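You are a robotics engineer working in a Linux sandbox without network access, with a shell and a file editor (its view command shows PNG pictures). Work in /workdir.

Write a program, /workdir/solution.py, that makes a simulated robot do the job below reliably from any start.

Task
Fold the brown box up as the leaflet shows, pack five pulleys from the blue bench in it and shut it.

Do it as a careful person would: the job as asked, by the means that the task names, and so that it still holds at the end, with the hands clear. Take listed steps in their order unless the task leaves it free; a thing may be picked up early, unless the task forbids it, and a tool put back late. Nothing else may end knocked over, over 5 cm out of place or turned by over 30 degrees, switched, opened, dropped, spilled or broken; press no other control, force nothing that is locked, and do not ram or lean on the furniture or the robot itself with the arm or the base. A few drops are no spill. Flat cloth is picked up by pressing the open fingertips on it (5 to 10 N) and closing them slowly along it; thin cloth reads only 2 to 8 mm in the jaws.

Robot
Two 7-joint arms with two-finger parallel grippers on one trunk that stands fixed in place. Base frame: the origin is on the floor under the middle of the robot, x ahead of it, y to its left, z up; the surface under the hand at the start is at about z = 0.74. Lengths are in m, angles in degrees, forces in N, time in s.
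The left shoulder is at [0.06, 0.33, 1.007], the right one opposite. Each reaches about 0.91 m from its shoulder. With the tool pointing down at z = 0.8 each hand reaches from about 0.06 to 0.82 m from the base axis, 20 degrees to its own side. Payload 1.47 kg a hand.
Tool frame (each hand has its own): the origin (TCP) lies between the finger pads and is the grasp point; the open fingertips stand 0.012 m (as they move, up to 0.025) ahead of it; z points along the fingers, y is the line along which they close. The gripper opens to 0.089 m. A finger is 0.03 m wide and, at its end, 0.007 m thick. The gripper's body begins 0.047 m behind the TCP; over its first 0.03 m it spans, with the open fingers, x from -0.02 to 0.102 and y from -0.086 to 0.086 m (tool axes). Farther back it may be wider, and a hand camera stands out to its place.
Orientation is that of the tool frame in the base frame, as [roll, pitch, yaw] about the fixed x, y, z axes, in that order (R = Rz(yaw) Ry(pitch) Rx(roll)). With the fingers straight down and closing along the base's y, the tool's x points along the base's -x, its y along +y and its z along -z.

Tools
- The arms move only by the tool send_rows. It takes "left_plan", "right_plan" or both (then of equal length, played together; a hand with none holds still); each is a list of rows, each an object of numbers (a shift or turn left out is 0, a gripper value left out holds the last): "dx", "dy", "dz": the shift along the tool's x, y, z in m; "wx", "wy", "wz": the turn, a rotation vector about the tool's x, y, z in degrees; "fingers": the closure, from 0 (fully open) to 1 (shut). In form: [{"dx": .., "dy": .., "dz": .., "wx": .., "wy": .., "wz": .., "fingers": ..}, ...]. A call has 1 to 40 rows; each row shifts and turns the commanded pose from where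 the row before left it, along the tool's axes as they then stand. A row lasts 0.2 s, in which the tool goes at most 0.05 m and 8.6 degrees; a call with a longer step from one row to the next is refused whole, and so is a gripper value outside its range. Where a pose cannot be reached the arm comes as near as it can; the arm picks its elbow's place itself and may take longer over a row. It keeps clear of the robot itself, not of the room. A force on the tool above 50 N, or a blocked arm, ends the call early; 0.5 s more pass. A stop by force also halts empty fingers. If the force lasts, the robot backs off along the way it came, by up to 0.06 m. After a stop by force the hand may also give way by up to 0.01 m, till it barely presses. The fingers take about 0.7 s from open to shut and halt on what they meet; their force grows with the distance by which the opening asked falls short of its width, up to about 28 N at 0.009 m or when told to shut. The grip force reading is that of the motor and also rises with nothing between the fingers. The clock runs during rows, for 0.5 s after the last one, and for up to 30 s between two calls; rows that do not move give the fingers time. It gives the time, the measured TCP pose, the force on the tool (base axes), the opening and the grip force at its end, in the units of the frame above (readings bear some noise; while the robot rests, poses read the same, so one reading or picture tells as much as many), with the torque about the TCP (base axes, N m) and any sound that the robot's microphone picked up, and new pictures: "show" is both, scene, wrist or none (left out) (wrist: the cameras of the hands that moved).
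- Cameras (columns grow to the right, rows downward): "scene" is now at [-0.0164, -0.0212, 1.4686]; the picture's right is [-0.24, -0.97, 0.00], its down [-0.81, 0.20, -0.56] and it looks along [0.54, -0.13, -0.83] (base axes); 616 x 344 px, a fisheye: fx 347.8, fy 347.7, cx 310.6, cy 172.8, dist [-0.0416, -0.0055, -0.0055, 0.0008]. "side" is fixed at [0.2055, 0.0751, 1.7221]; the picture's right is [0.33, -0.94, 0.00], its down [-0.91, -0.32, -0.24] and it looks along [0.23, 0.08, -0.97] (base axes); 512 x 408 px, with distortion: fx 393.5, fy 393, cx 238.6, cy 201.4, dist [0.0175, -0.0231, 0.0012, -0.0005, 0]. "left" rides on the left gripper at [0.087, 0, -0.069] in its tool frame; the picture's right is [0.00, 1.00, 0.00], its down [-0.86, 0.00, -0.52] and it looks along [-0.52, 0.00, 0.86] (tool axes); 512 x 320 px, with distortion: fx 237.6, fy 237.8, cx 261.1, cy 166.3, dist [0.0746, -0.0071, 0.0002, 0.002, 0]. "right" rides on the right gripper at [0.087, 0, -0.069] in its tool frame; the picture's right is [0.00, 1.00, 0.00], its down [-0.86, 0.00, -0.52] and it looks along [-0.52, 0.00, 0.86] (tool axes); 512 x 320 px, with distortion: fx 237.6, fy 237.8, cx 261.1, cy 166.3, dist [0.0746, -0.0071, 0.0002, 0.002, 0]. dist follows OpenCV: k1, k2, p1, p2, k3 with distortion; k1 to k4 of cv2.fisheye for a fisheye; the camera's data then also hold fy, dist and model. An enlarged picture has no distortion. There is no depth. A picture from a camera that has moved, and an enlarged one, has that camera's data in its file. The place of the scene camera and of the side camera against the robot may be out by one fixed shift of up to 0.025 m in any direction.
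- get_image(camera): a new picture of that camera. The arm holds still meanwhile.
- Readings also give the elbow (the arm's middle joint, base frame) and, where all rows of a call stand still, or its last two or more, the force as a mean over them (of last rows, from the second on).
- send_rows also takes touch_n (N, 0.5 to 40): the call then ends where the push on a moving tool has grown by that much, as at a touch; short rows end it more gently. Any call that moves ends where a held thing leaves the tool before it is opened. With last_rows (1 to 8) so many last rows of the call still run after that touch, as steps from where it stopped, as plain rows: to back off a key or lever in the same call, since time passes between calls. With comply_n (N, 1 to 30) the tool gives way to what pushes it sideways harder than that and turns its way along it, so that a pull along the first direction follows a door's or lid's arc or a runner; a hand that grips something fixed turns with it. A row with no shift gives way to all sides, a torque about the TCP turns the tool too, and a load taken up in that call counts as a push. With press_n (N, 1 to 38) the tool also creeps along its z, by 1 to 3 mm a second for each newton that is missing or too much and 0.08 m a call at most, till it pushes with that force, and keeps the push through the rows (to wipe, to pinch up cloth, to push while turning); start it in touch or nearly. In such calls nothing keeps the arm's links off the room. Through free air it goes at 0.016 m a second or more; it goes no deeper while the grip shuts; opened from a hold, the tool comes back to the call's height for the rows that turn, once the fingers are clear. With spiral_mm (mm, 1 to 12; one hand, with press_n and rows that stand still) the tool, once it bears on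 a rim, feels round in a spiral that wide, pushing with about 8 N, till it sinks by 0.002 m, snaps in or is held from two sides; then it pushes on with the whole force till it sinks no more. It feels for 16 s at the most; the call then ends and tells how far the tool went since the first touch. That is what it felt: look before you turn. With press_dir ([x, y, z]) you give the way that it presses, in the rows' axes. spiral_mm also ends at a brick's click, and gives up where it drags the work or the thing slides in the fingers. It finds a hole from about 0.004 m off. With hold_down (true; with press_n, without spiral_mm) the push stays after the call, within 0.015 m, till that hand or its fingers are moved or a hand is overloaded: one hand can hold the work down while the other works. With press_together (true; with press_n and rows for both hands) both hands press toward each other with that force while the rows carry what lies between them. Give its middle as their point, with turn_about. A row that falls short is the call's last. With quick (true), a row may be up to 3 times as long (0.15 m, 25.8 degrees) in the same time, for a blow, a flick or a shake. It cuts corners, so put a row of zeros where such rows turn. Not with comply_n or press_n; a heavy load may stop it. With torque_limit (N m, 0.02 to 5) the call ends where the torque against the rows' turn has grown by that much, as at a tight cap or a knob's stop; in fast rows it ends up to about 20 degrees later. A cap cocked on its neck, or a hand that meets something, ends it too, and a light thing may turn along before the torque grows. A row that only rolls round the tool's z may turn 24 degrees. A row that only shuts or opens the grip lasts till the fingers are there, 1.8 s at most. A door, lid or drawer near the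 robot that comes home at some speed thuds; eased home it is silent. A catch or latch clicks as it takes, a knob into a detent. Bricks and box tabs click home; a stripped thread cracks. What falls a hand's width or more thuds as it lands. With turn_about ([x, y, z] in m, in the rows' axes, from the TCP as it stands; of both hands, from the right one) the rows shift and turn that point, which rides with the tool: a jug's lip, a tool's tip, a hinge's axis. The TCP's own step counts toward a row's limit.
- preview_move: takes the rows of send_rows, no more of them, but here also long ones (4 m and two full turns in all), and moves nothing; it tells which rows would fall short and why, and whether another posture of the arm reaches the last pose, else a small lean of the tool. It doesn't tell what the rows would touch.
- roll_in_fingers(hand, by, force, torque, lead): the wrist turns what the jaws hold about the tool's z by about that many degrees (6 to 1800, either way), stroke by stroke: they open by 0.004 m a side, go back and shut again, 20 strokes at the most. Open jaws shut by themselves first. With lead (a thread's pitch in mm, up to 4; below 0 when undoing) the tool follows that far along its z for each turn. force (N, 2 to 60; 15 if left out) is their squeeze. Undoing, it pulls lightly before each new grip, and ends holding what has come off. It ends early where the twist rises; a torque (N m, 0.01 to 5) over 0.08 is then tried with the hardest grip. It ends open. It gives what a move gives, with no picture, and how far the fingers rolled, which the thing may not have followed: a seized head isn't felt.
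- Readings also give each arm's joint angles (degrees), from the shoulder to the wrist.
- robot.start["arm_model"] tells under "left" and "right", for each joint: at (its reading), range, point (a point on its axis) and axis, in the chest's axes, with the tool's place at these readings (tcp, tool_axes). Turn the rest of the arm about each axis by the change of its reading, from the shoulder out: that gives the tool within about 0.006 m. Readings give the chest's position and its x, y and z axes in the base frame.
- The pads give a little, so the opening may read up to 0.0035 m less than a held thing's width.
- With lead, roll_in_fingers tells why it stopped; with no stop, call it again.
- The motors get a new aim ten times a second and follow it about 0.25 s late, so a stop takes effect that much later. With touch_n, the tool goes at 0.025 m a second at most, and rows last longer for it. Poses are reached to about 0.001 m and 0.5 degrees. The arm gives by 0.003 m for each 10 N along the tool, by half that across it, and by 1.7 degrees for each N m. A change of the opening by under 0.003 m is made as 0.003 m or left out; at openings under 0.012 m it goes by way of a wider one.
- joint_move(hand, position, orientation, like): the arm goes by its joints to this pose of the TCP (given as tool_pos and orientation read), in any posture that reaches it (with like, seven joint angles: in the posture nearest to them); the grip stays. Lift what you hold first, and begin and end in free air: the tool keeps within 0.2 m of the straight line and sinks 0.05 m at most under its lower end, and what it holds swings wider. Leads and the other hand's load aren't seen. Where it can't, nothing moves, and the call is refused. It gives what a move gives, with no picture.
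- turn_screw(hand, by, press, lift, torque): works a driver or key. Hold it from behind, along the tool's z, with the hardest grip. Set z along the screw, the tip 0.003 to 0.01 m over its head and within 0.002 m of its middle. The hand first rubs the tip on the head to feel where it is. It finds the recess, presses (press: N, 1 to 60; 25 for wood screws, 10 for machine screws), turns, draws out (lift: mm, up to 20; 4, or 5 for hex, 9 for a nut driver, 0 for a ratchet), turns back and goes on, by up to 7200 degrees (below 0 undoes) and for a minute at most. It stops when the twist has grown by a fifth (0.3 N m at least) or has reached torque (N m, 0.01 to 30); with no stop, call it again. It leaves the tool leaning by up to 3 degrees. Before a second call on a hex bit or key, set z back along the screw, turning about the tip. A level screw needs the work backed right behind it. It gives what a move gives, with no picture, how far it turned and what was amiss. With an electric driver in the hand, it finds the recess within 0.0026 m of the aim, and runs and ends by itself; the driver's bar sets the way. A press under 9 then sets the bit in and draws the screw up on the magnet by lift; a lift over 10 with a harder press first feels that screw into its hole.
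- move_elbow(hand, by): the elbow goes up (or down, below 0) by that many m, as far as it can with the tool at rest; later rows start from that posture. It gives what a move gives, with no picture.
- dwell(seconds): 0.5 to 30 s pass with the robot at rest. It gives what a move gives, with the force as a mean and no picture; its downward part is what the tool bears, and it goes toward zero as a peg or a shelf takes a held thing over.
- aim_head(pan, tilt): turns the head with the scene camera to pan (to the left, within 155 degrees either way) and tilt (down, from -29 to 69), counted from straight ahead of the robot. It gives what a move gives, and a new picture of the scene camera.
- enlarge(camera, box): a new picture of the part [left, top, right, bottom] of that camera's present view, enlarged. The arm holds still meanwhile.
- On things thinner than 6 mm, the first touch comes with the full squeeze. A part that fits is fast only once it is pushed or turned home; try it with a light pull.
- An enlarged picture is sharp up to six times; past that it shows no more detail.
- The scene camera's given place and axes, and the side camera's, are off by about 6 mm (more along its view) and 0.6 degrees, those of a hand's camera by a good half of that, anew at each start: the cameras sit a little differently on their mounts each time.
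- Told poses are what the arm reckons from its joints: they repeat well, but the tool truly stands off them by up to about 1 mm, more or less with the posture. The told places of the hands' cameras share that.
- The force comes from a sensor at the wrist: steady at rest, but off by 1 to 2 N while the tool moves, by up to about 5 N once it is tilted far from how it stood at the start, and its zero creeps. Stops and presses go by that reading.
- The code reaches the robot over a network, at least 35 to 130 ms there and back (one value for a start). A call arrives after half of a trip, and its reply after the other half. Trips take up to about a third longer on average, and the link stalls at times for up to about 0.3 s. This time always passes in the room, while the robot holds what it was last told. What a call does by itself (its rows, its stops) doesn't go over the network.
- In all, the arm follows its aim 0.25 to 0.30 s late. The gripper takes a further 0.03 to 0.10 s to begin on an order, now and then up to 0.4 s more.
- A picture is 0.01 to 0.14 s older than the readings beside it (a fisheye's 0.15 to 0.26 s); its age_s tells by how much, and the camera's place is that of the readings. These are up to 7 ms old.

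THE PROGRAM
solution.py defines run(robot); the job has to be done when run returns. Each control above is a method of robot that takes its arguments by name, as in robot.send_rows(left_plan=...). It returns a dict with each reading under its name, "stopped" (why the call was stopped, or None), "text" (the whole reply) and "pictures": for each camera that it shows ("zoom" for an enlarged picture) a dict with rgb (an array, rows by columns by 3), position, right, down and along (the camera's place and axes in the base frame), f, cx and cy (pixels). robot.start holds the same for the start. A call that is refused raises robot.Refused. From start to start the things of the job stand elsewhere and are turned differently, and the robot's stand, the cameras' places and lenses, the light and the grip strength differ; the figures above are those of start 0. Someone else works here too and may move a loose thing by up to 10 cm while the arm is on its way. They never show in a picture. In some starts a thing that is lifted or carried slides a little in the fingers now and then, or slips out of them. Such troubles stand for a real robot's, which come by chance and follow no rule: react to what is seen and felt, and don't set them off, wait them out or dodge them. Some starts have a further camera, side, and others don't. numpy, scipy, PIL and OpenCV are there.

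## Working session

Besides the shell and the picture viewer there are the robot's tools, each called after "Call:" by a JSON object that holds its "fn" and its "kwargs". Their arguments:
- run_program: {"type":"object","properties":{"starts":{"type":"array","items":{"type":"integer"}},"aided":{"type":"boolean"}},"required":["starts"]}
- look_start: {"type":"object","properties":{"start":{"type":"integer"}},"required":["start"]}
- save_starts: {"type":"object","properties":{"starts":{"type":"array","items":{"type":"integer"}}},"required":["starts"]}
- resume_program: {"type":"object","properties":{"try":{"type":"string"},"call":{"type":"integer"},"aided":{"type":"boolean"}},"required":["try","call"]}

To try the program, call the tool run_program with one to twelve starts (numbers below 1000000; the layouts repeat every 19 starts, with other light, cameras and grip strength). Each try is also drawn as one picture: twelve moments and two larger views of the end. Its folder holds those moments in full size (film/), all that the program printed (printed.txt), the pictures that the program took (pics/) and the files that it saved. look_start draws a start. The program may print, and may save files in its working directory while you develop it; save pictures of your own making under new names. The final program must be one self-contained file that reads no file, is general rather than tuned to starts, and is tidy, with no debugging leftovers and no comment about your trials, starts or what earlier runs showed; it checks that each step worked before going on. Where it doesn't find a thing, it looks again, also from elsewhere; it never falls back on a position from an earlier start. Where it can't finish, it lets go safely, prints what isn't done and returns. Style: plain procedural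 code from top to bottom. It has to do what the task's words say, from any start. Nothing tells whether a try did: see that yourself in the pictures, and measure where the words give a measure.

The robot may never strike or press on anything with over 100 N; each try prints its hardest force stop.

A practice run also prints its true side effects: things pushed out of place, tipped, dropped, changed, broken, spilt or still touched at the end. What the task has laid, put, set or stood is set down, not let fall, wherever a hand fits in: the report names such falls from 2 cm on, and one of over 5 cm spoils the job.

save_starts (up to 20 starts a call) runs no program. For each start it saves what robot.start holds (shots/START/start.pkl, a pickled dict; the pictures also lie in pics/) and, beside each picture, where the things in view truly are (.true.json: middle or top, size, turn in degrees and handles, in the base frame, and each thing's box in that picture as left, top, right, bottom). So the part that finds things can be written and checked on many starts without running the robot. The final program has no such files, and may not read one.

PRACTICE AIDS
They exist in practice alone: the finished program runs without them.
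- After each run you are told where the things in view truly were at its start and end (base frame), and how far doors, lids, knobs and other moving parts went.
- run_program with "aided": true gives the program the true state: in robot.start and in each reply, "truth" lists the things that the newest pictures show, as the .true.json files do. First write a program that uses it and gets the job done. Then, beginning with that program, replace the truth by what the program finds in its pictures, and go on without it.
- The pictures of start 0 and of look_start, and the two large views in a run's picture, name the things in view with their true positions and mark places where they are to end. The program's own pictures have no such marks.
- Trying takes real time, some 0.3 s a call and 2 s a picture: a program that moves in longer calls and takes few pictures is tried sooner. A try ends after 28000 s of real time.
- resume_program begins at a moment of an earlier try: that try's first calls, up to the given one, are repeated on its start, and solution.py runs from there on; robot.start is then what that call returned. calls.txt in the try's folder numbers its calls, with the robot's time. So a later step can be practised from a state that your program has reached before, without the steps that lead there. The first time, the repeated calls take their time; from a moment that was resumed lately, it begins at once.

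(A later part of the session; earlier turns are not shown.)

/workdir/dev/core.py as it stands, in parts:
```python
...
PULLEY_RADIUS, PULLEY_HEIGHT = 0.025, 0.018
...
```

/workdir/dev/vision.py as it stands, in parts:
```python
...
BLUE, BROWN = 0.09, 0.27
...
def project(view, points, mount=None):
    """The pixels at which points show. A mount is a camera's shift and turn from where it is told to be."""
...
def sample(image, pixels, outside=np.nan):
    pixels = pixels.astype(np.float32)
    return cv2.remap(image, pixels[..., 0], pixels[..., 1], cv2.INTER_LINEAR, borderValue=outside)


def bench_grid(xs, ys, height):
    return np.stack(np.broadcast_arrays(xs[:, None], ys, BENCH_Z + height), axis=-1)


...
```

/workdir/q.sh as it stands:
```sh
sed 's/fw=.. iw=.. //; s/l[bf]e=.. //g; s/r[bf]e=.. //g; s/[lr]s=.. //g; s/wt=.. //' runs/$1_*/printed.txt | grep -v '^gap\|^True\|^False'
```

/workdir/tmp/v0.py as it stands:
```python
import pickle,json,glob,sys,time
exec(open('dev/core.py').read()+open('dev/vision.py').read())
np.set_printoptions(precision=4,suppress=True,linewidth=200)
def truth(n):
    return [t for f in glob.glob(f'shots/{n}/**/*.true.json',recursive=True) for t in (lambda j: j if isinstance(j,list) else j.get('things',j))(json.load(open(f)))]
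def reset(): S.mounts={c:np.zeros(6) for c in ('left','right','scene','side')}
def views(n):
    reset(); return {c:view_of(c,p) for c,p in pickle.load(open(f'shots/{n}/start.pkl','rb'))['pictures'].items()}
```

View /workdir/tmp/a.png

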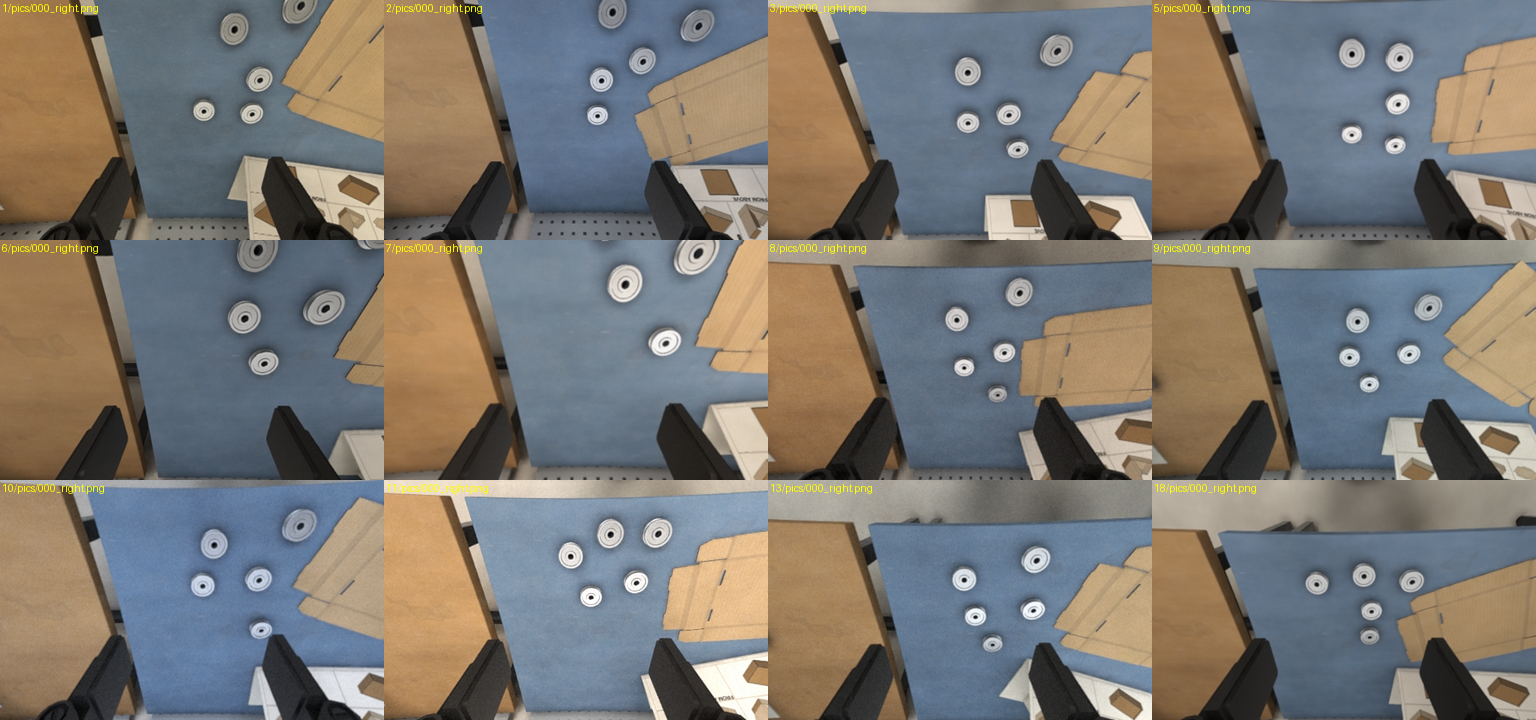

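```bash
cd /workdir; cp -r dev old/dev_ctx4
cat > tmp/pul.py <<'E'
def disc(radius, cell, hole=0.0):
    steps = np.arange(-round(radius / cell), round(radius / cell) + 1) * cell
    distance = np.hypot(steps[:, None], steps)
    shape = np.float32((distance <= radius) & (distance >= hole))
    return shape / shape.sum()


def find_pulleys(view, floor=0.0):
    """The middles of the pulleys in a picture: grey discs of their size with a dark bore."""
    cell = 0.002
    xs, ys = np.arange(0.1, 0.9, cell), np.arange(-0.6, 0.6, cell)
    warmth = sample(view.warmth, project(view, bench_grid(xs, ys, floor + PULLEY_HEIGHT / 2)))
    grey = np.float32((warmth > 0.06) & (warmth < BROWN))
    clear = np.float32((warmth <= 0.06) | (warmth >= BROWN))
    score = cv2.filter2D(grey, -1, disc(0.022, cell)) * cv2.filter2D(clear, -1, disc(0.040, cell, 0.034))
    found = []
    while score.max() > 0.45:
        row, column = np.unravel_index(np.argmax(score), score.shape)
        sc=score.max()
        cv2.circle(score, (int(column), int(row)), round(0.045 / cell), 0, -1)
        steps = np.arange(-0.024, 0.0241, 0.0005)
        light = sample(view.light, project(view, bench_grid(xs[row] + steps, ys[column] + steps, floor + PULLEY_HEIGHT)))
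        contrast = cv2.filter2D(light, -1, disc(0.004, 0.0005)) / cv2.filter2D(light, -1, disc(0.012, 0.0005, 0.008))
        contrast = np.nan_to_num(contrast, nan=1)[24:-24, 24:-24]
        bore = np.unravel_index(np.argmin(contrast), contrast.shape)
        found.append((np.array([xs[row], ys[column]]) + steps[24:-24][list(bore)],sc,contrast.min(),np.array([xs[row], ys[column]])))
    return found
E
cat > tmp/v2.py <<'E'
exec(open('tmp/v0.py').read()+open('tmp/pul.py').read())
for n in range(19):
    T=np.unique(np.array([t['centre'][:2] for t in truth(n) if t['name']=='pulley']),axis=0)
    vs=views(n)
    for c in ('scene','right'):
        t0=time.time();F=find_pulleys(vs[c])
        s=''
        for p,sc,ct,q in F:
            d=p-T[np.argmin(np.linalg.norm(T-p,axis=1))]
            s+=f' [{d[0]*1000:.0f},{d[1]*1000:.0f} s{sc:.2f} c{ct:.2f}]' if np.linalg.norm(d)<0.04 else f' FALSE{np.round(p,2)} s{sc:.2f} c{ct:.2f}'
        print(n,c[0],len(T),s)
print(time.time()-t0)
E
python tmp/v2.py
```

```text
0 s 5  [14,14 s1.00 c0.46] [16,15 s0.99 c0.53] [16,16 s0.96 c0.54] [15,16 s0.94 c0.54] [14,16 s0.93 c0.47] FALSE[ 0.84 -0.06] s0.67 c0.75 FALSE[ 0.7  -0.17] s0.66 c0.94 FALSE[0.66 0.44] s0.63 c0.87 FALSE[ 0.38 -0.32] s0.56 c0.95 FALSE[0.69 0.26] s0.55 c0.57 FALSE[0.68 0.12] s0.54 c0.99 FALSE[ 0.48 -0.32] s0.52 c0.85 FALSE[ 0.32 -0.34] s0.50 c0.47 FALSE[ 0.43 -0.35] s0.49 c0.89 FALSE[0.85 0.1 ] s0.49 c0.85 FALSE[ 0.61 -0.32] s0.49 c0.93 FALSE[ 0.81 -0.33] s0.48 c0.70 FALSE[0.7  0.23] s0.47 c0.80 FALSE[0.44 0.59] s0.46 c0.96
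0 r 5  [-1,-3 s1.00 c0.17] [-0,-2 s1.00 c0.19] [-3,-1 s0.96 c0.10] [-1,-1 s0.96 c0.17] FALSE[ 0.67 -0.34] s0.64 c0.68 [-7,-11 s0.60 c1.00] FALSE[0.69 0.27] s0.59 c0.98 FALSE[0.81 0.07] s0.52 c0.49 FALSE[0.67 0.09] s0.51 c0.45 FALSE[ 0.89 -0.53] s0.50 c0.82
1 s 5  [7,2 s1.00 c0.40] [8,1 s1.00 c0.41] [8,2 s1.00 c0.47] [8,3 s1.00 c0.49] [10,2 s0.98 c0.51] FALSE[ 0.75 -0.28] s0.66 c0.64 FALSE[ 0.74 -0.43] s0.66 c0.85 FALSE[0.68 0.37] s0.64 c0.88 FALSE[0.75 0.26] s0.60 c0.82 FALSE[ 0.89 -0.29] s0.60 c0.83 FALSE[ 0.87 -0.07] s0.58 c0.94 FALSE[ 0.37 -0.41] s0.56 c0.86 FALSE[ 0.68 -0.04] s0.54 c0.98 FALSE[ 0.43 -0.41] s0.53 c0.83 FALSE[ 0.45 -0.41] s0.52 c0.81 FALSE[0.7  0.09] s0.50 c0.99 FALSE[0.7  0.03] s0.49 c0.80 FALSE[ 0.69 -0.02] s0.47 c0.97 FALSE[0.73 0.2 ] s0.46 c0.55 FALSE[ 0.79 -0.28] s0.45 c0.71
1 r 5  [-1,-3 s1.00 c0.21] [-1,-0 s1.00 c0.25] [-3,-3 s1.00 c0.26] [0,-3 s0.99 c0.14] FALSE[ 0.68 -0.42] s0.67 c0.77 FALSE[0.74 0.26] s0.61 c0.74 [0,-14 s0.57 c1.00] FALSE[ 0.39 -0.41] s0.56 c0.61 FALSE[ 0.42 -0.41] s0.56 c0.63 FALSE[ 0.84 -0.09] s0.55 c0.82 FALSE[ 0.69 -0.07] s0.55 c0.97 FALSE[ 0.62 -0.4 ] s0.54 c0.83 FALSE[0.69 0.1 ] s0.54 c1.00 FALSE[ 0.5  -0.41] s0.53 c0.72 FALSE[ 0.88 -0.01] s0.51 c0.88 FALSE[ 0.88 -0.4 ] s0.51 c0.92 FALSE[0.87 0.29] s0.49 c0.89 FALSE[0.72 0.21] s0.47 c0.66
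2 s 5  [15,5 s1.00 c0.45] [14,7 s1.00 c0.43] [16,6 s1.00 c0.49] [17,5 s1.00 c0.51] [19,6 s0.97 c0.54] FALSE[ 0.77 -0.38] s0.67 c0.61 FALSE[0.71 0.36] s0.62 c0.83 FALSE[ 0.72 -0.54] s0.59 c0.86 FALSE[ 0.32 -0.45] s0.55 c0.80 FALSE[0.71 0.1 ] s0.51 c0.99 FALSE[0.71 0.33] s0.51 c0.89 FALSE[ 0.86 -0.36] s0.51 c0.82 FALSE[0.7  0.21] s0.51 c1.00 FALSE[ 0.54 -0.43] s0.49 c0.85 FALSE[0.69 0.46] s0.49 c0.93 FALSE[ 0.36 -0.45] s0.49 c0.84 FALSE[ 0.81 -0.39] s0.48 c0.71 FALSE[0.71 0.15] s0.47 c0.84 FALSE[0.73 0.06] s0.47 c1.00
2 r 5  [3,-6 s1.00 c0.22] [3,-4 s1.00 c0.18] [2,-4 s1.00 c0.25] [2,-4 s0.99 c0.20] FALSE[ 0.89 -0.46] s0.71 c1.01 FALSE[ 0.69 -0.51] s0.69 c0.70 [-3,-15 s0.69 c1.00] FALSE[0.67 0.2 ] s0.55 c0.98 FALSE[ 0.66 -0.02] s0.55 c0.58 FALSE[ 0.36 -0.46] s0.54 c0.61 FALSE[ 0.46 -0.46] s0.53 c0.85 FALSE[ 0.38 -0.46] s0.52 c0.76 FALSE[ 0.63 -0.44] s0.52 c0.87 FALSE[ 0.57 -0.44] s0.51 c0.81 FALSE[ 0.51 -0.44] s0.50 c0.82 FALSE[ 0.81 -0.44] s0.50 c0.79 FALSE[0.68 0.12] s0.45 c0.78
3 s 5  [15,-4 s1.00 c0.34] [17,-6 s1.00 c0.41] [18,-4 s1.00 c0.47] [19,-6 s0.98 c0.44] [20,-3 s0.97 c0.48] FALSE[ 0.74 -0.32] s0.69 c0.66 FALSE[0.73 0.22] s0.60 c0.83 FALSE[ 0.89 -0.31] s0.54 c0.95 FALSE[ 0.82 -0.03] s0.53 c0.82 FALSE[ 0.82 -0.13] s0.52 c0.98 FALSE[0.76 0.13] s0.52 c0.50 FALSE[ 0.69 -0.45] s0.50 c0.79 FALSE[ 0.83 -0.08] s0.50 c0.90 FALSE[ 0.78 -0.34] s0.49 c0.71 FALSE[ 0.41 -0.46] s0.48 c0.73 FALSE[ 0.83 -0.01] s0.47 c0.72
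3 r 5  [2,-0 s1.00 c0.23] [2,1 s1.00 c0.26] [2,1 s1.00 c0.29] [1,1 s1.00 c0.32] [2,1 s0.99 c0.18] FALSE[0.66 0.01] s0.70 c0.68 FALSE[ 0.67 -0.43] s0.63 c0.82 FALSE[0.81 0.19] s0.58 c0.89 FALSE[ 0.79 -0.12] s0.56 c0.97 FALSE[0.89 0.18] s0.49 c0.81 FALSE[ 0.43 -0.45] s0.48 c0.59 FALSE[ 0.8  -0.06] s0.47 c0.74 FALSE[0.84 0.28] s0.46 c0.99 FALSE[0.89 0.31] s0.46 c1.00 FALSE[ 0.37 -0.43] s0.46 c0.36 FALSE[0.8  0.16] s0.45 c0.60
4 s 5  [7,7 s1.00 c0.31] [7,5 s1.00 c0.31] [12,7 s1.00 c0.44] [13,9 s1.00 c0.46] [10,8 s0.98 c0.37] FALSE[0.91 0.25] s0.70 c0.68 FALSE[ 0.91 -0.09] s0.60 c0.37 FALSE[0.86 0.14] s0.59 c0.93 FALSE[ 0.81 -0.2 ] s0.58 c0.91 FALSE[ 0.84 -0.09] s0.56 c0.46 FALSE[0.62 0.42] s0.56 c0.74 FALSE[0.63 0.38] s0.54 c0.94 FALSE[ 0.31 -0.33] s0.54 c0.91 FALSE[ 0.89 -0.15] s0.54 c0.98 FALSE[0.67 0.1 ] s0.54 c0.98 FALSE[ 0.35 -0.33] s0.52 c0.87 FALSE[ 0.91 -0.32] s0.52 c0.57 FALSE[ 0.44 -0.33] s0.52 c0.77 FALSE[ 0.66 -0.33] s0.49 c0.85 FALSE[0.9  0.11] s0.49 c0.68 FALSE[0.84 0.27] s0.49 c0.92 FALSE[0.65 0.2 ] s0.48 c0.78 FALSE[0.63 0.25] s0.48 c0.99 FALSE[0.66 0.16] s0.47 c0.90 FALSE[0.72 0.44] s0.46 c0.96 FALSE[ 0.59 -0.33] s0.46 c0.85 FALSE[0.56 0.48] s0.46 c0.95
4 r 5  [1,1 s1.00 c0.35] [0,-1 s0.99 c0.23] [-1,-0 s0.95 c0.19] FALSE[ 0.73 -0.34] s0.63 c0.72 FALSE[0.89 0.37] s0.59 c0.93 FALSE[0.84 0.36] s0.55 c0.89 FALSE[0.67 0.1 ] s0.55 c0.99 FALSE[0.61 0.26] s0.53 c0.99 FALSE[ 0.9  -0.45] s0.51 c0.86 FALSE[0.89 0.29] s0.50 c0.80 FALSE[0.83 0.31] s0.47 c0.88 FALSE[0.63 0.19] s0.46 c0.80 FALSE[0.64 0.15] s0.45 c0.75
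5 s 5  [15,3 s1.00 c0.39] [15,6 s1.00 c0.40] [17,7 s0.99 c0.50] [20,5 s0.95 c0.48] [22,9 s0.93 c0.52] FALSE[ 0.81 -0.21] s0.67 c0.59 FALSE[0.84 0.49] s0.59 c0.91 FALSE[ 0.77 -0.4 ] s0.58 c0.91 FALSE[0.89 0.49] s0.57 c0.56 FALSE[0.76 0.16] s0.55 c0.99 FALSE[ 0.89 -0.47] s0.52 c0.61 FALSE[0.79 0.32] s0.52 c0.99 FALSE[0.76 0.41] s0.50 c0.80 FALSE[ 0.42 -0.38] s0.50 c0.88 FALSE[0.58 0.59] s0.49 c0.96 FALSE[ 0.9  -0.24] s0.47 c0.50 FALSE[ 0.63 -0.38] s0.46 c0.89 FALSE[0.78 0.26] s0.46 c0.83
5 r 5  [6,-4 s1.00 c0.21] [4,-3 s1.00 c0.29] [3,-2 s1.00 c0.39] [2,-4 s1.00 c0.42] [6,-2 s0.99 c0.16] FALSE[0.7  0.06] s0.70 c0.60 FALSE[ 0.72 -0.38] s0.64 c0.74 FALSE[0.78 0.29] s0.58 c1.00 FALSE[0.89 0.31] s0.52 c0.93 FALSE[ 0.43 -0.4 ] s0.51 c0.68 FALSE[ 0.47 -0.4 ] s0.48 c0.73 FALSE[ 0.89 -0.52] s0.48 c0.83 FALSE[ 0.38 -0.38] s0.48 c0.42 FALSE[ 0.54 -0.38] s0.47 c0.83
6 s 5  [18,1 s1.00 c0.38] [18,-3 s1.00 c0.37] [21,-1 s0.99 c0.43] [21,-4 s0.98 c0.43] [23,-2 s0.93 c0.48] FALSE[ 0.81 -0.42] s0.80 c0.96 FALSE[ 0.81 -0.29] s0.63 c0.57 FALSE[ 0.89 -0.52] s0.59 c0.54 FALSE[ 0.43 -0.36] s0.58 c0.90 FALSE[0.82 0.25] s0.56 c0.81 FALSE[0.82 0.15] s0.56 c0.99 FALSE[ 0.47 -0.36] s0.53 c0.82 FALSE[ 0.62 -0.36] s0.52 c0.86 FALSE[0.87 0.46] s0.51 c0.94 FALSE[ 0.66 -0.34] s0.51 c0.93 FALSE[0.81 0.3 ] s0.48 c0.43 FALSE[0.77 0.57] s0.47 c0.92 FALSE[0.81 0.44] s0.47 c0.82 FALSE[ 0.69 -0.36] s0.47 c0.89 FALSE[0.8  0.47] s0.46 c0.75 FALSE[0.82 0.22] s0.46 c0.78
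6 r 5  [2,3 s1.00 c0.17] [2,1 s1.00 c0.15] [3,2 s1.00 c0.19] FALSE[ 0.75 -0.43] s0.70 c0.74 FALSE[ 0.72 -0.01] s0.69 c0.58 [-1,-10 s0.59 c1.00] FALSE[ 0.55 -0.36] s0.57 c0.79 FALSE[ 0.43 -0.36] s0.56 c0.65 FALSE[ 0.66 -0.36] s0.55 c0.85 FALSE[0.81 0.13] s0.55 c0.88 FALSE[ 0.48 -0.36] s0.55 c0.67 FALSE[ 0.88 -0.34] s0.52 c0.83 FALSE[ 0.9  -0.53] s0.50 c0.71 FALSE[ 0.72 -0.34] s0.50 c0.40 FALSE[ 0.84 -0.34] s0.48 c0.62 FALSE[ 0.81 -0.35] s0.46 c0.57 FALSE[ 0.62 -0.34] s0.46 c0.35 FALSE[ 0.74 -0.34] s0.45 c0.42
7 s 5  [24,-5 s1.00 c0.37] [24,-11 s1.00 c0.42] [27,-7 s1.00 c0.45] [28,-10 s0.97 c0.48] [32,-7 s0.91 c0.55] FALSE[0.77 0.34] s0.59 c0.83 FALSE[0.79 0.03] s0.55 c0.99 FALSE[0.79 0.11] s0.53 c0.80 FALSE[0.77 0.31] s0.51 c0.90 FALSE[0.79 0.15] s0.49 c0.72 FALSE[ 0.41 -0.47] s0.48 c0.85 FALSE[0.79 0.08] s0.48 c0.90 FALSE[ 0.89 -0.37] s0.46 c0.66 FALSE[0.74 0.44] s0.46 c0.95
7 r 5  [-2,4 s1.00 c0.15] [-0,6 s1.00 c0.26] FALSE[ 0.77 -0.05] s0.69 c0.66 [-8,-6 s0.67 c1.00] FALSE[ 0.77 -0.5 ] s0.61 c0.62 FALSE[0.78 0.02] s0.56 c0.88 FALSE[ 0.5  -0.46] s0.55 c0.65 FALSE[ 0.55 -0.46] s0.52 c0.79 FALSE[ 0.68 -0.46] s0.50 c0.83 FALSE[ 0.61 -0.43] s0.50 c0.85
8 s 5  [5,14 s1.00 c0.41] [4,13 s1.00 c0.40] [4,13 s1.00 c0.46] [3,14 s1.00 c0.49] [4,14 s1.00 c0.54] FALSE[ 0.76 -0.16] s0.59 c0.86 FALSE[ 0.36 -0.29] s0.55 c0.78 FALSE[ 0.56 -0.27] s0.54 c0.83 FALSE[ 0.7  -0.27] s0.53 c0.85 FALSE[0.8  0.13] s0.52 c1.00 FALSE[ 0.43 -0.27] s0.52 c0.80 FALSE[ 0.89 -0.3 ] s0.52 c0.74 FALSE[ 0.62 -0.27] s0.50 c0.85 FALSE[ 0.48 -0.27] s0.48 c0.45 FALSE[ 0.74 -0.23] s0.46 c0.52 FALSE[ 0.77 -0.04] s0.46 c0.43
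8 r 5  [-2,0 s1.00 c0.18] [-2,0 s1.00 c0.22] [-2,0 s1.00 c0.29] [-2,1 s1.00 c0.34] [-2,1 s1.00 c0.44] FALSE[0.66 0.19] s0.64 c0.76 FALSE[ 0.65 -0.3 ] s0.57 c0.69 FALSE[0.69 0.42] s0.55 c1.00 FALSE[0.79 0.12] s0.55 c0.98 FALSE[ 0.41 -0.3 ] s0.53 c0.72 FALSE[ 0.88 -0.5 ] s0.50 c0.71 FALSE[ 0.54 -0.28] s0.48 c0.80 FALSE[0.72 0.4 ] s0.47 c0.60 FALSE[ 0.46 -0.3 ] s0.47 c0.76 FALSE[ 0.37 -0.28] s0.46 c0.38
9 s 5  [-7,-1 s1.00 c0.38] [-7,-2 s1.00 c0.40] [-7,-2 s1.00 c0.45] [-7,-0 s1.00 c0.46] [-7,-0 s0.98 c0.56] FALSE[ 0.74 -0.1 ] s0.64 c0.49 FALSE[0.76 0.36] s0.62 c0.85 FALSE[ 0.69 -0.23] s0.58 c0.86 FALSE[ 0.46 -0.29] s0.57 c0.86 FALSE[ 0.39 -0.29] s0.56 c0.91 FALSE[ 0.88 -0.41] s0.56 c0.90 FALSE[0.72 0.04] s0.55 c0.99 FALSE[ 0.59 -0.29] s0.54 c0.88 FALSE[ 0.85 -0.06] s0.52 c0.75 FALSE[0.75 0.32] s0.51 c0.87 FALSE[0.73 0.19] s0.50 c0.99 FALSE[0.73 0.14] s0.49 c0.76 FALSE[0.73 0.1 ] s0.48 c0.78 FALSE[ 0.35 -0.3 ] s0.48 c0.57 FALSE[0.74 0.43] s0.47 c0.99 FALSE[ 0.81 -0.07] s0.46 c0.66
9 r 5  [-5,-1 s1.00 c0.28] [-3,-2 s1.00 c0.32] [-3,-2 s1.00 c0.30] [-1,-1 s1.00 c0.39] [-4,-2 s1.00 c0.22] FALSE[ 0.68 -0.37] s0.68 c0.71 FALSE[0.66 0.17] s0.66 c0.67 FALSE[0.76 0.36] s0.62 c0.86 FALSE[ 0.41 -0.31] s0.58 c0.71 FALSE[0.89 0.42] s0.57 c0.96 FALSE[0.73 0.04] s0.55 c0.99 FALSE[0.76 0.42] s0.54 c1.00 FALSE[ 0.52 -0.29] s0.53 c0.86 FALSE[ 0.45 -0.31] s0.52 c0.86 FALSE[ 0.91 -0.53] s0.51 c0.86 FALSE[ 0.36 -0.29] s0.50 c0.42 FALSE[ 0.63 -0.29] s0.49 c0.90 FALSE[ 0.87 -0.29] s0.47 c0.80 FALSE[ 0.69 -0.29] s0.47 c0.85 FALSE[0.75 0.33] s0.46 c0.63
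10 s 5  [2,1 s1.00 c0.49] [2,-3 s1.00 c0.51] [4,-1 s1.00 c0.51] [3,-4 s1.00 c0.59] [7,-1 s0.95 c0.63] FALSE[ 0.84 -0.28] s0.66 c0.83 FALSE[ 0.73 -0.29] s0.64 c0.64 FALSE[ 0.77 -0.02] s0.55 c0.98 FALSE[ 0.4  -0.41] s0.55 c0.88 FALSE[0.78 0.09] s0.53 c0.83 FALSE[ 0.44 -0.41] s0.52 c0.80 FALSE[ 0.66 -0.41] s0.51 c0.77 FALSE[ 0.47 -0.42] s0.51 c0.77 FALSE[0.77 0.37] s0.50 c0.99 FALSE[0.78 0.14] s0.48 c0.52 FALSE[ 0.62 -0.41] s0.48 c0.90 FALSE[0.78 0.04] s0.47 c0.92 FALSE[0.56 0.59] s0.47 c0.97 FALSE[ 0.76 -0.28] s0.46 c0.75 FALSE[ 0.67 -0.47] s0.46 c0.84
10 r 5  [-3,-1 s1.00 c0.32] [-2,-2 s1.00 c0.29] [-5,-2 s0.99 c0.42] [-1,-1 s0.99 c0.21] [-1,-3 s0.98 c0.29] FALSE[0.65 0.02] s0.67 c0.68 FALSE[ 0.64 -0.39] s0.58 c0.68 FALSE[ 0.43 -0.4 ] s0.54 c0.64 FALSE[ 0.47 -0.4 ] s0.52 c0.65 FALSE[ 0.53 -0.4 ] s0.51 c0.79 FALSE[ 0.37 -0.38] s0.50 c0.43 FALSE[0.91 0.32] s0.48 c0.94 FALSE[0.76 0.26] s0.45 c0.61
11 s 5  [30,2 s1.00 c0.41] [32,5 s1.00 c0.42] [32,1 s1.00 c0.45] [36,5 s1.00 c0.45] [37,1 s0.98 c0.51] FALSE[ 0.75 -0.37] s0.71 c0.70 FALSE[0.72 0.1 ] s0.57 c0.57 FALSE[0.68 0.24] s0.55 c0.99 FALSE[ 0.7  -0.54] s0.55 c0.86 FALSE[0.75 0.37] s0.53 c1.00 FALSE[ 0.9  -0.38] s0.53 c0.93 FALSE[ 0.88 -0.  ] s0.50 c1.00 FALSE[ 0.78 -0.39] s0.50 c0.73 FALSE[ 0.44 -0.45] s0.49 c0.75 FALSE[ 0.83 -0.36] s0.48 c0.79 FALSE[ 0.66 -0.45] s0.47 c0.83
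11 r 5  [-4,-3 s1.00 c0.21] [-3,-2 s1.00 c0.18] [-4,-2 s1.00 c0.24] [-3,-2 s1.00 c0.26] [-4,-3 s0.99 c0.15] FALSE[0.67 0.  ] s0.65 c0.83 FALSE[ 0.5  -0.46] s0.53 c0.71 FALSE[ 0.66 -0.45] s0.52 c0.66 FALSE[ 0.43 -0.46] s0.51 c0.61 FALSE[ 0.37 -0.44] s0.50 c0.39 FALSE[ 0.47 -0.46] s0.49 c0.64 FALSE[ 0.63 -0.46] s0.47 c0.81 FALSE[ 0.56 -0.44] s0.46 c0.45 FALSE[ 0.8  -0.01] s0.45 c0.59 FALSE[0.7  0.23] s0.45 c1.00
12 s 5  [11,-2 s1.00 c0.35] [13,-1 s1.00 c0.38] [13,-2 s1.00 c0.44] [13,-1 s1.00 c0.44] [12,-3 s1.00 c0.33] FALSE[ 0.65 -0.38] s0.65 c0.98 FALSE[0.91 0.53] s0.65 c0.75 FALSE[ 0.69 -0.22] s0.63 c0.54 FALSE[0.67 0.37] s0.61 c0.79 FALSE[ 0.81 -0.24] s0.59 c0.91 FALSE[0.85 0.5 ] s0.58 c0.90 FALSE[0.91 0.08] s0.57 c0.95 FALSE[0.64 0.05] s0.56 c0.99 FALSE[0.82 0.05] s0.55 c0.94 FALSE[0.9  0.48] s0.54 c0.99 FALSE[0.67 0.32] s0.53 c0.88 FALSE[0.88 0.03] s0.52 c0.90 FALSE[0.62 0.24] s0.52 c0.77 FALSE[ 0.81 -0.49] s0.50 c0.52 FALSE[ 0.38 -0.41] s0.49 c0.81 FALSE[0.65 0.44] s0.48 c0.98 FALSE[ 0.42 -0.39] s0.47 c0.88 FALSE[ 0.77 -0.25] s0.46 c0.23 FALSE[ 0.71 -0.41] s0.46 c0.47
12 r 5  [0,2 s0.97 c0.24] [-0,2 s0.96 c0.15] [0,1 s0.95 c0.17] FALSE[0.89 0.32] s0.69 c0.93 FALSE[ 0.67 -0.39] s0.67 c0.74 FALSE[0.63 0.2 ] s0.57 c1.00 FALSE[0.87 0.29] s0.50 c0.86 FALSE[0.89 0.23] s0.50 c0.59 FALSE[ 0.88 -0.57] s0.49 c0.59 FALSE[0.63 0.03] s0.46 c0.41 FALSE[0.83 0.27] s0.46 c0.88
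13 s 5  [32,7 s1.00 c0.36] [31,3 s1.00 c0.44] [36,4 s0.97 c0.53] [37,8 s0.96 c0.50] FALSE[ 0.7  -0.13] s0.90 c0.54 FALSE[ 0.74 -0.28] s0.73 c0.61 FALSE[ 0.72 -0.45] s0.64 c0.88 FALSE[ 0.78 -0.01] s0.55 c0.97 FALSE[0.83 0.15] s0.52 c0.47 FALSE[0.82 0.27] s0.52 c0.99 FALSE[ 0.49 -0.4 ] s0.52 c0.84 FALSE[0.82 0.08] s0.50 c0.81 FALSE[ 0.89 -0.3 ] s0.50 c0.82 FALSE[0.89 0.38] s0.49 c0.43 FALSE[ 0.53 -0.38] s0.49 c0.86 FALSE[ 0.64 -0.39] s0.49 c0.90 FALSE[ 0.78 -0.31] s0.48 c0.63 FALSE[0.81 0.05] s0.46 c0.79 FALSE[ 0.73 -0.39] s0.45 c0.91 FALSE[0.8  0.59] s0.45 c0.97
13 r 5  [-1,-7 s1.00 c0.21] [-3,-6 s1.00 c0.31] [-1,-5 s1.00 c0.32] [-3,-5 s1.00 c0.41] [-1,-6 s0.99 c0.23] FALSE[ 0.69 -0.46] s0.70 c0.71 FALSE[0.67 0.01] s0.70 c0.67 FALSE[0.86 0.29] s0.62 c0.80 FALSE[ 0.47 -0.41] s0.57 c0.70 FALSE[ 0.53 -0.41] s0.50 c0.82 FALSE[ 0.63 -0.39] s0.49 c0.84 FALSE[ 0.69 -0.39] s0.46 c0.89 FALSE[ 0.41 -0.39] s0.46 c0.47
14 s 5  [20,-14 s1.00 c0.43] [18,-11 s1.00 c0.46] [21,-10 s1.00 c0.46] [24,-13 s0.98 c0.50] [23,-8 s0.95 c0.52] FALSE[0.69 0.43] s0.57 c0.66 FALSE[ 0.69 -0.31] s0.56 c0.90 FALSE[ 0.39 -0.33] s0.56 c0.85 FALSE[ 0.47 -0.31] s0.56 c0.86 FALSE[0.68 0.19] s0.55 c0.83 FALSE[0.69 0.08] s0.55 c0.99 FALSE[ 0.59 -0.31] s0.54 c0.88 FALSE[0.65 0.57] s0.52 c0.86 FALSE[ 0.67 -0.31] s0.52 c0.89 FALSE[0.75 0.37] s0.51 c0.88 FALSE[ 0.76 -0.31] s0.49 c0.58 FALSE[ 0.52 -0.31] s0.47 c0.44 FALSE[0.87 0.07] s0.46 c0.89
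14 r 5  [-1,1 s1.00 c0.19] [-3,-0 s0.98 c0.14] [-3,1 s0.98 c0.18] FALSE[0.71 0.25] s0.58 c0.99 FALSE[0.85 0.06] s0.55 c0.80 FALSE[ 0.77 -0.32] s0.55 c0.68 FALSE[0.9 0.3] s0.54 c0.93 FALSE[0.69 0.08] s0.54 c0.92 FALSE[ 0.91 -0.42] s0.51 c0.77 FALSE[ 0.47 -0.31] s0.50 c0.59 FALSE[0.9  0.22] s0.49 c0.75 FALSE[ 0.59 -0.31] s0.48 c0.83 FALSE[ 0.5  -0.31] s0.47 c0.63 FALSE[0.86 0.31] s0.47 c0.85 FALSE[ 0.55 -0.31] s0.46 c0.72
15 s 5  [17,-0 s1.00 c0.37] [19,1 s0.98 c0.54] [19,-2 s0.96 c0.46] FALSE[ 0.73 -0.46] s0.75 c0.93 FALSE[0.7  0.33] s0.75 c0.89 FALSE[ 0.76 -0.34] s0.67 c0.60 FALSE[0.73 0.03] s0.55 c0.99 FALSE[0.82 0.45] s0.49 c0.68 FALSE[0.74 0.18] s0.48 c0.99 FALSE[0.74 0.14] s0.48 c0.79 FALSE[ 0.84 -0.35] s0.47 c0.62 FALSE[0.74 0.09] s0.46 c0.99
15 r 5  [-0,-2 s1.00 c0.18] [-3,-2 s1.00 c0.23] [-0,-1 s0.98 c0.20] FALSE[ 0.72 -0.45] s0.70 c0.69 FALSE[ 0.69 -0.06] s0.70 c0.59 FALSE[0.71 0.01] s0.55 c0.91 FALSE[ 0.44 -0.41] s0.53 c0.61 FALSE[ 0.47 -0.41] s0.53 c0.68 FALSE[ 0.54 -0.41] s0.51 c0.79 FALSE[ 0.59 -0.39] s0.50 c0.37 FALSE[ 0.83 -0.38] s0.48 c0.69 FALSE[ 0.67 -0.38] s0.46 c0.89 FALSE[ 0.89 -0.38] s0.45 c0.79
16 s 5  [15,2 s1.00 c0.35] [16,1 s1.00 c0.36] [17,1 s1.00 c0.38] [18,1 s1.00 c0.46] [20,3 s1.00 c0.50] FALSE[0.62 0.54] s0.62 c0.82 FALSE[ 0.86 -0.17] s0.60 c0.90 FALSE[ 0.89 -0.36] s0.58 c0.94 FALSE[ 0.33 -0.36] s0.57 c0.89 FALSE[ 0.54 -0.34] s0.56 c0.90 FALSE[0.6  0.21] s0.56 c0.98 FALSE[0.61 0.59] s0.55 c0.99 FALSE[0.82 0.36] s0.54 c0.95 FALSE[0.84 0.26] s0.54 c1.00 FALSE[ 0.37 -0.36] s0.53 c0.86 FALSE[0.62 0.49] s0.52 c0.87 FALSE[0.6  0.37] s0.52 c0.98 FALSE[ 0.41 -0.36] s0.50 c0.82 FALSE[ 0.88 -0.08] s0.49 c0.48 FALSE[ 0.84 -0.34] s0.48 c0.85 FALSE[0.79 0.22] s0.47 c0.76 FALSE[0.61 0.32] s0.47 c0.81 FALSE[0.72 0.54] s0.46 c0.96 FALSE[0.61 0.27] s0.46 c0.86
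16 r 5  [3,-2 s0.99 c0.17] [4,-1 s0.83 c0.05] FALSE[0.78 0.09] s0.71 c0.66 FALSE[ 0.77 -0.31] s0.69 c0.61 FALSE[0.76 0.2 ] s0.56 c0.87 FALSE[ 0.89 -0.37] s0.50 c0.78 FALSE[0.89 0.17] s0.49 c0.73
17 s 5  [13,-10 s1.00 c0.49] [13,-7 s1.00 c0.52] [11,-6 s1.00 c0.53] [15,-7 s0.97 c0.58] [17,-10 s0.97 c0.55] FALSE[0.75 0.45] s0.71 c0.68 FALSE[ 0.89 -0.07] s0.68 c0.74 FALSE[ 0.72 -0.25] s0.59 c0.89 FALSE[0.85 0.38] s0.58 c0.88 FALSE[ 0.74 -0.11] s0.55 c0.47 FALSE[ 0.89 -0.44] s0.55 c0.75 FALSE[0.79 0.48] s0.54 c0.84 FALSE[0.82 0.07] s0.54 c1.00 FALSE[0.83 0.17] s0.53 c0.90 FALSE[ 0.42 -0.37] s0.52 c0.67 FALSE[ 0.66 -0.35] s0.50 c0.92 FALSE[0.83 0.23] s0.48 c0.99 FALSE[0.85 0.35] s0.48 c0.82 FALSE[0.83 0.13] s0.47 c0.79 FALSE[ 0.71 -0.35] s0.46 c0.91 FALSE[ 0.85 -0.11] s0.46 c0.67 FALSE[ 0.48 -0.35] s0.45 c0.85
17 r 5  [4,-1 s1.00 c0.22] [4,-0 s1.00 c0.25] [4,-0 s1.00 c0.27] [5,-1 s1.00 c0.33] [5,-2 s1.00 c0.35] FALSE[0.71 0.14] s0.67 c0.76 FALSE[0.85 0.39] s0.59 c0.90 FALSE[ 0.7  -0.37] s0.58 c0.74 FALSE[0.8  0.08] s0.54 c0.98 FALSE[ 0.91 -0.51] s0.51 c0.83 FALSE[ 0.45 -0.36] s0.48 c0.75 FALSE[ 0.54 -0.34] s0.47 c0.85 FALSE[0.85 0.44] s0.46 c1.00
18 s 5  [3,-10 s1.00 c0.47] [4,-7 s1.00 c0.48] [4,-12 s1.00 c0.51] [5,-9 s0.99 c0.50] [6,-9 s0.97 c0.65] FALSE[ 0.84 -0.03] s0.60 c0.86 FALSE[ 0.67 -0.18] s0.59 c0.97 FALSE[0.91 0.57] s0.58 c0.55 FALSE[ 0.44 -0.35] s0.56 c0.96 FALSE[0.79 0.21] s0.56 c0.79 FALSE[0.78 0.09] s0.55 c1.00 FALSE[0.75 0.46] s0.53 c0.93 FALSE[ 0.47 -0.37] s0.53 c0.91 FALSE[ 0.71 -0.06] s0.53 c0.50 FALSE[ 0.7  -0.35] s0.51 c0.95 FALSE[ 0.84 -0.36] s0.50 c0.87 FALSE[ 0.62 -0.35] s0.50 c0.91 FALSE[0.8  0.38] s0.50 c0.75 FALSE[0.79 0.34] s0.48 c1.00 FALSE[0.79 0.16] s0.48 c0.80 FALSE[0.57 0.59] s0.48 c0.96 FALSE[ 0.8  -0.05] s0.47 c0.66 FALSE[ 0.82 -0.34] s0.46 c0.75
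18 r 5  [-6,0 s1.00 c0.25] [-7,1 s1.00 c0.28] [-6,-1 s1.00 c0.28] [-6,0 s1.00 c0.34] [-6,1 s1.00 c0.44] FALSE[0.65 0.18] s0.69 c0.74 FALSE[ 0.67 -0.33] s0.62 c0.74 FALSE[0.79 0.41] s0.61 c0.91 FALSE[0.76 0.1 ] s0.55 c0.99 FALSE[0.91 0.4 ] s0.51 c0.48 FALSE[ 0.91 -0.5 ] s0.51 c0.76 FALSE[0.79 0.38] s0.45 c0.61
0.0703427791595459
```

```bash
cd /workdir; for r in 023 024; do d=$(ls -d runs/${r}_*); sed -n '/^def run/,$p' $d/solution.py; grep -v '^gap\|^weight' $d/printed.txt | cut -c1-170 | head -14; done; for r in 030 041 043 047; do d=$(ls -d runs/${r}_*); echo == $r; grep -v '^gap\|^weight\|^True' $d/printed.txt | sed 's/fw=.. iw=.. //; s/l[bf]e=.. //g; s/r[bf]e=.. //g; s/wt=.. //' | cut -c1-150 | tail -42 | awk 'NR%1==0' | head -0; done; sh q.sh 047 | cut -c1-150 | tail -40; tail -3 runs/047_start0/calls.txt | cut -c1-300
```

```text
def run(robot):
    begin(robot); edge=EDGES[layout()]
    ready();joints()
    make_room(edge)
    look('',"scene,side");true_box()
    drag_blank(edge+0.12,WORK_Y);look('dragged');true_box();joints()
    print('overhang',edge-(S.origin[0]-0.1405))
    crease_far_side();look('free');true_box()
    pin('left',(0,0.07),grip_axes(270,0,20),25);sb('pinned')
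    fold_side('right',-1,-0.05,grip_axes(270,0,-20),0,170)
    move('left',[moved('left',0.08*Z)]);true_box()
    pin('right',(0,-0.06),grip_axes(180,0,-20),25);sb('pinned');joints()
    fold_side('left',1,0.06,grip_axes(270,0,15),17,170)
[[-45.0, -26.0, -0.9, 128.2, -0.5, 77.6, 44.3], [-9.3, -36.5, -0.5, 135.5, -0.1, 81.1, -9.8]]
  [0.424, 0.209, 0.741] -1.0
drag0 t 43.6 l [  0.3 198.9   3.4] F[-0.6 -0.   4.6] r [  13.4 -128.9    7.2] F[ 0.9 -1.1  2.9] 
drag1 t 47.4 l [  1.2 199.1   3.4] F[2.2 0.1 4.9] r [  14.3 -127.9    7.2] F[1.2 0.8 3.3] 
dragged wt=0 [0.35, 0.186, 0.742] -2.0
[[-28.3, -31.6, 19.3, 161.8, 13.1, 49.3, 69.6], [-1.5, -3.1, 55.4, 144.9, -1.5, 16.2, 53.5]]
overhang 0.005500000000000033
start t 59.5 l [120.4  56.7   6.7] F[-5.2 -0.7 26.4] r [-140.5  -60.3  -12.1] F[0.2 0.  0.4] 
[[-18.9, 13.8, 25.8, 140.5, 19.5, 26.7, 76.8], [25.1, 31.2, 44.4, 129.2, -86.8, 31.3, 48.8]]
edge t 60.7 l [120.5  56.7   6.7] F[-5.2 -0.5 25.9] r [-134.9  -60.6   -9.9] F[-3.  -1.3 -0.4] 
10 t 61.7 l [120.7  56.7   6.7] F[-4.8 -0.3 25.4] r [-131.   -61.    29.8] F[-2.  -1.5 -0.5] 
30 t 63.1 l [121.   56.6   6.9] F[-4.2 -0.7 25.4] r [-103.4  -60.7  106.4] F[-2.6 -1.1  0. ] 
50 t 64.6 l [121.1  56.5   6.9] F[-4.3 -0.3 26.4] r [-52.3 -60.3 168.2] F[-3.3 -2.2 -0.3] 
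top bw=18 ls=6 rbe=1 rlw=4 rs=48 wt=0 [0.383, 0.184, 0.811] -1.0
def run(robot):
    begin(robot); edge=EDGES[layout()]
    ready();joints()
    make_room(edge)
    look('',"scene,side");true_box()
    drag_blank(edge+0.122,WORK_Y);look('dragged');true_box();joints()
    print('overhang',edge-(S.origin[0]-0.1405))
    fold_sides()
    fold_ears()
    roll_front_wall()
[[-45.0, -25.9, -1.0, 128.1, -0.4, 77.8, 44.2], [-9.3, -36.5, -0.5, 135.5, -0.2, 81.0, -9.4]]
  [0.485, 0.202, 0.742] 1.0
drag0 t 44.0 l [  1.1 200.2   2.9] F[-3.7 -0.9  8.6] r [  10.8 -127.7    6.9] F[-0.8 -1.2  4.7] 
drag1 t 47.9 l [  3.5 200.8   3. ] F[2.2 1.  6.6] r [  13.2 -127.2    7.3] F[1.7 1.  3.9] 
dragged  [0.404, 0.184, 0.742] 0.0
[[-30.7, -18.5, 22.7, 152.1, 9.8, 45.6, 74.0], [10.3, 5.5, 37.1, 137.6, -11.8, 17.5, 55.0]]
overhang 0.006500000000000006
edge t 60.6 l [121.7  56.6   6.4] F[-5.6  0.  25.8] r [-135.1  -59.6  -10.8] F[ 0.1 -0.1 -0.2] 
top t 63.3 l [122.4  56.3   7.1] F[-3.8 -0.6 26.1] r [-49.  -59.2 173.1] F[-2.9  0.1 -0.2] 
scored bw=1 ls=1 rbe=1 rs=15 [0.406, 0.182, 0.741] 1.0
edge t 75.5 l [-5.3 59.2  7.8] F[-3.7 -0.8 25.1] r [-136.4  -50.4  -11. ] F[-2.8 -0.2 -1.9] 
peak t 79.0 l [-2.3 59.9  7.6] F[ 0.9  0.5 24.5] r [-63.7 -48.4  26.8] F[-1.8 -0.1  6.5] 
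near bw=1 lbe=-1 ls=65 rbe=1 rs=15 [0.411, 0.183, 0.741] 2.0
edge t 91.3 l [133.   62.4   3. ] F[6.8 0.5 1. ] r [ -1.8 -54.8   7.6] F[-1.8 -2.9 24.5] 
== 030
== 041
== 043
== 047
 bw=9 llw=94 lf=60 rlw=93 [0.398, 0.105, 0.741] 1.0
[array([ 0.322, -0.21 ]), array([ 0.591, -0.139]), array([ 0.549, -0.219]), array([ 0.38 , -0.144]), array([ 0.502, -0.148])]
packed bw=9 fw=89 llw=94 lf=60 rlw=93 [0.398, 0.105, 0.741] 1.0
over t 558.4 l [  0.2 -41.8 126.1] F[-0.2  0.6  0.1] r [  -0.2 -159.5  140.2] F[-0.  -0.3  0.4] []
over bw=90 iw=84 llw=94 lid=60 lf=60 rlw=93 [0.398, 0.097, 0.741] 1.0
flap t 560.6 l [ -0.  -42.1 126.1] F[-0.2  0.  -0.6] r [ -0.3 -81.8 125.8] F[ 0.6 -1.3  1.7] []
flap bw=88 iw=84 llw=94 lid=66 lf=62 rlw=93 [0.398, 0.099, 0.741] 2.0
left off t 562.8 l [ -0.1 127.6  34.3] F[-0.2 -0.2 -0.7] r [ -0.7 -81.9 125.5] F[-1.1 -1.   1.5] []
left off bw=87 llw=94 lid=66 lf=62 rlw=93 [0.398, 0.099, 0.741] 2.0
backed t 564.7 l [ -0.6 100.6  33.9] F[-0.4  0.  -0.4] r [ -0.7 -81.9 125.5] F[-0.  -0.2  1. ] []
backed bw=87 llw=94 lid=66 lf=62 rlw=93 [0.398, 0.099, 0.741] 2.0
(63, 80) t 566.0 l [ -0.2 101.1  34.1] F[-0.1  1.2 -1.5] r [ -0.2 -81.  118.4] F[ 0.  -2.7  2. ] []
(63, 80) bw=84 llw=94 lid=71 lf=66 rlw=93 [0.399, 0.1, 0.741] 2.0
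(66, 100) t 567.7 l [ -0.  102.9  34.2] F[-0.5  5.  -0.6] r [  0.7 -79.3 105.4] F[-0.6 -7.8  3.6] []
(66, 100) bw=85 llw=94 lid=74 lf=92 rlw=93 [0.399, 0.103, 0.741] 2.0
(72, 102) t 569.6 l [  0.1 103.3  34.3] F[-0.5  6.  -0.6] r [  1.  -83.7  86.8] F[ 0.4 -7.6  2.7] []
(72, 102) bw=86 llw=94 lid=79 lf=93 rlw=93 [0.399, 0.104, 0.741] 2.0
(77, 102) t 571.3 l [  0.1 103.2  34.3] F[-0.3  5.8 -0.7] r [  0.8 -87.3  71. ] F[ 0.4 -6.4  1.7] []
(77, 102) bw=86 llw=94 lid=83 lf=92 rlw=93 [0.399, 0.104, 0.741] 2.0
(80, 100) t 572.8 l [  0.1 103.   34.4] F[-0.2  5.1 -0.6] r [  0.8 -88.8  61.2] F[ 0.3 -6.8  1.5] []
(80, 100) bw=87 llw=94 lid=86 lf=91 rlw=93 [0.399, 0.104, 0.741] 2.0
(82, 98) t 574.1 l [  0.1 102.6  34.4] F[-0.5  4.5 -0.1] r [  0.4 -89.9  55.3] F[ 1.3 -4.6  1.1] []
(82, 98) bw=87 llw=94 lid=87 lf=90 rlw=93 [0.399, 0.104, 0.741] 2.0
off t 581.4 l [ -0.2 101.   34.2] F[ 0.1  1.  -1. ] r [  -0.9 -102.8   55.5] F[-0.  -0.3  0.3] []
off bw=87 llw=94 lid=88 lf=90 rlw=93 [0.399, 0.102, 0.741] 2.0
above bw=87 llw=94 lid=88 lf=90 rlw=93 [0.399, 0.102, 0.741] 2.0
home t 586.3 l [ -0.2 100.8  34.2] F[-0.4 -0.1 -0.9] r [ -0.8 -72.5  47.3] F[-0.4 -0.1  1.5] []
home bw=88 llw=94 lid=94 lf=85 rlw=93 [0.399, 0.102, 0.741] 2.0
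off bw=88 llw=94 lid=94 lf=85 rlw=93 [0.399, 0.102, 0.741] 2.0
free bw=88 llw=94 lid=94 lf=85 rlw=93 [0.399, 0.102, 0.741] 2.0
end bw=88 llw=94 lid=94 lf=85 rlw=93 [0.399, 0.102, 0.741] 2.0
455 619.1 s dwell
456 619.2 s get_image
457 619.4 s get_image
```

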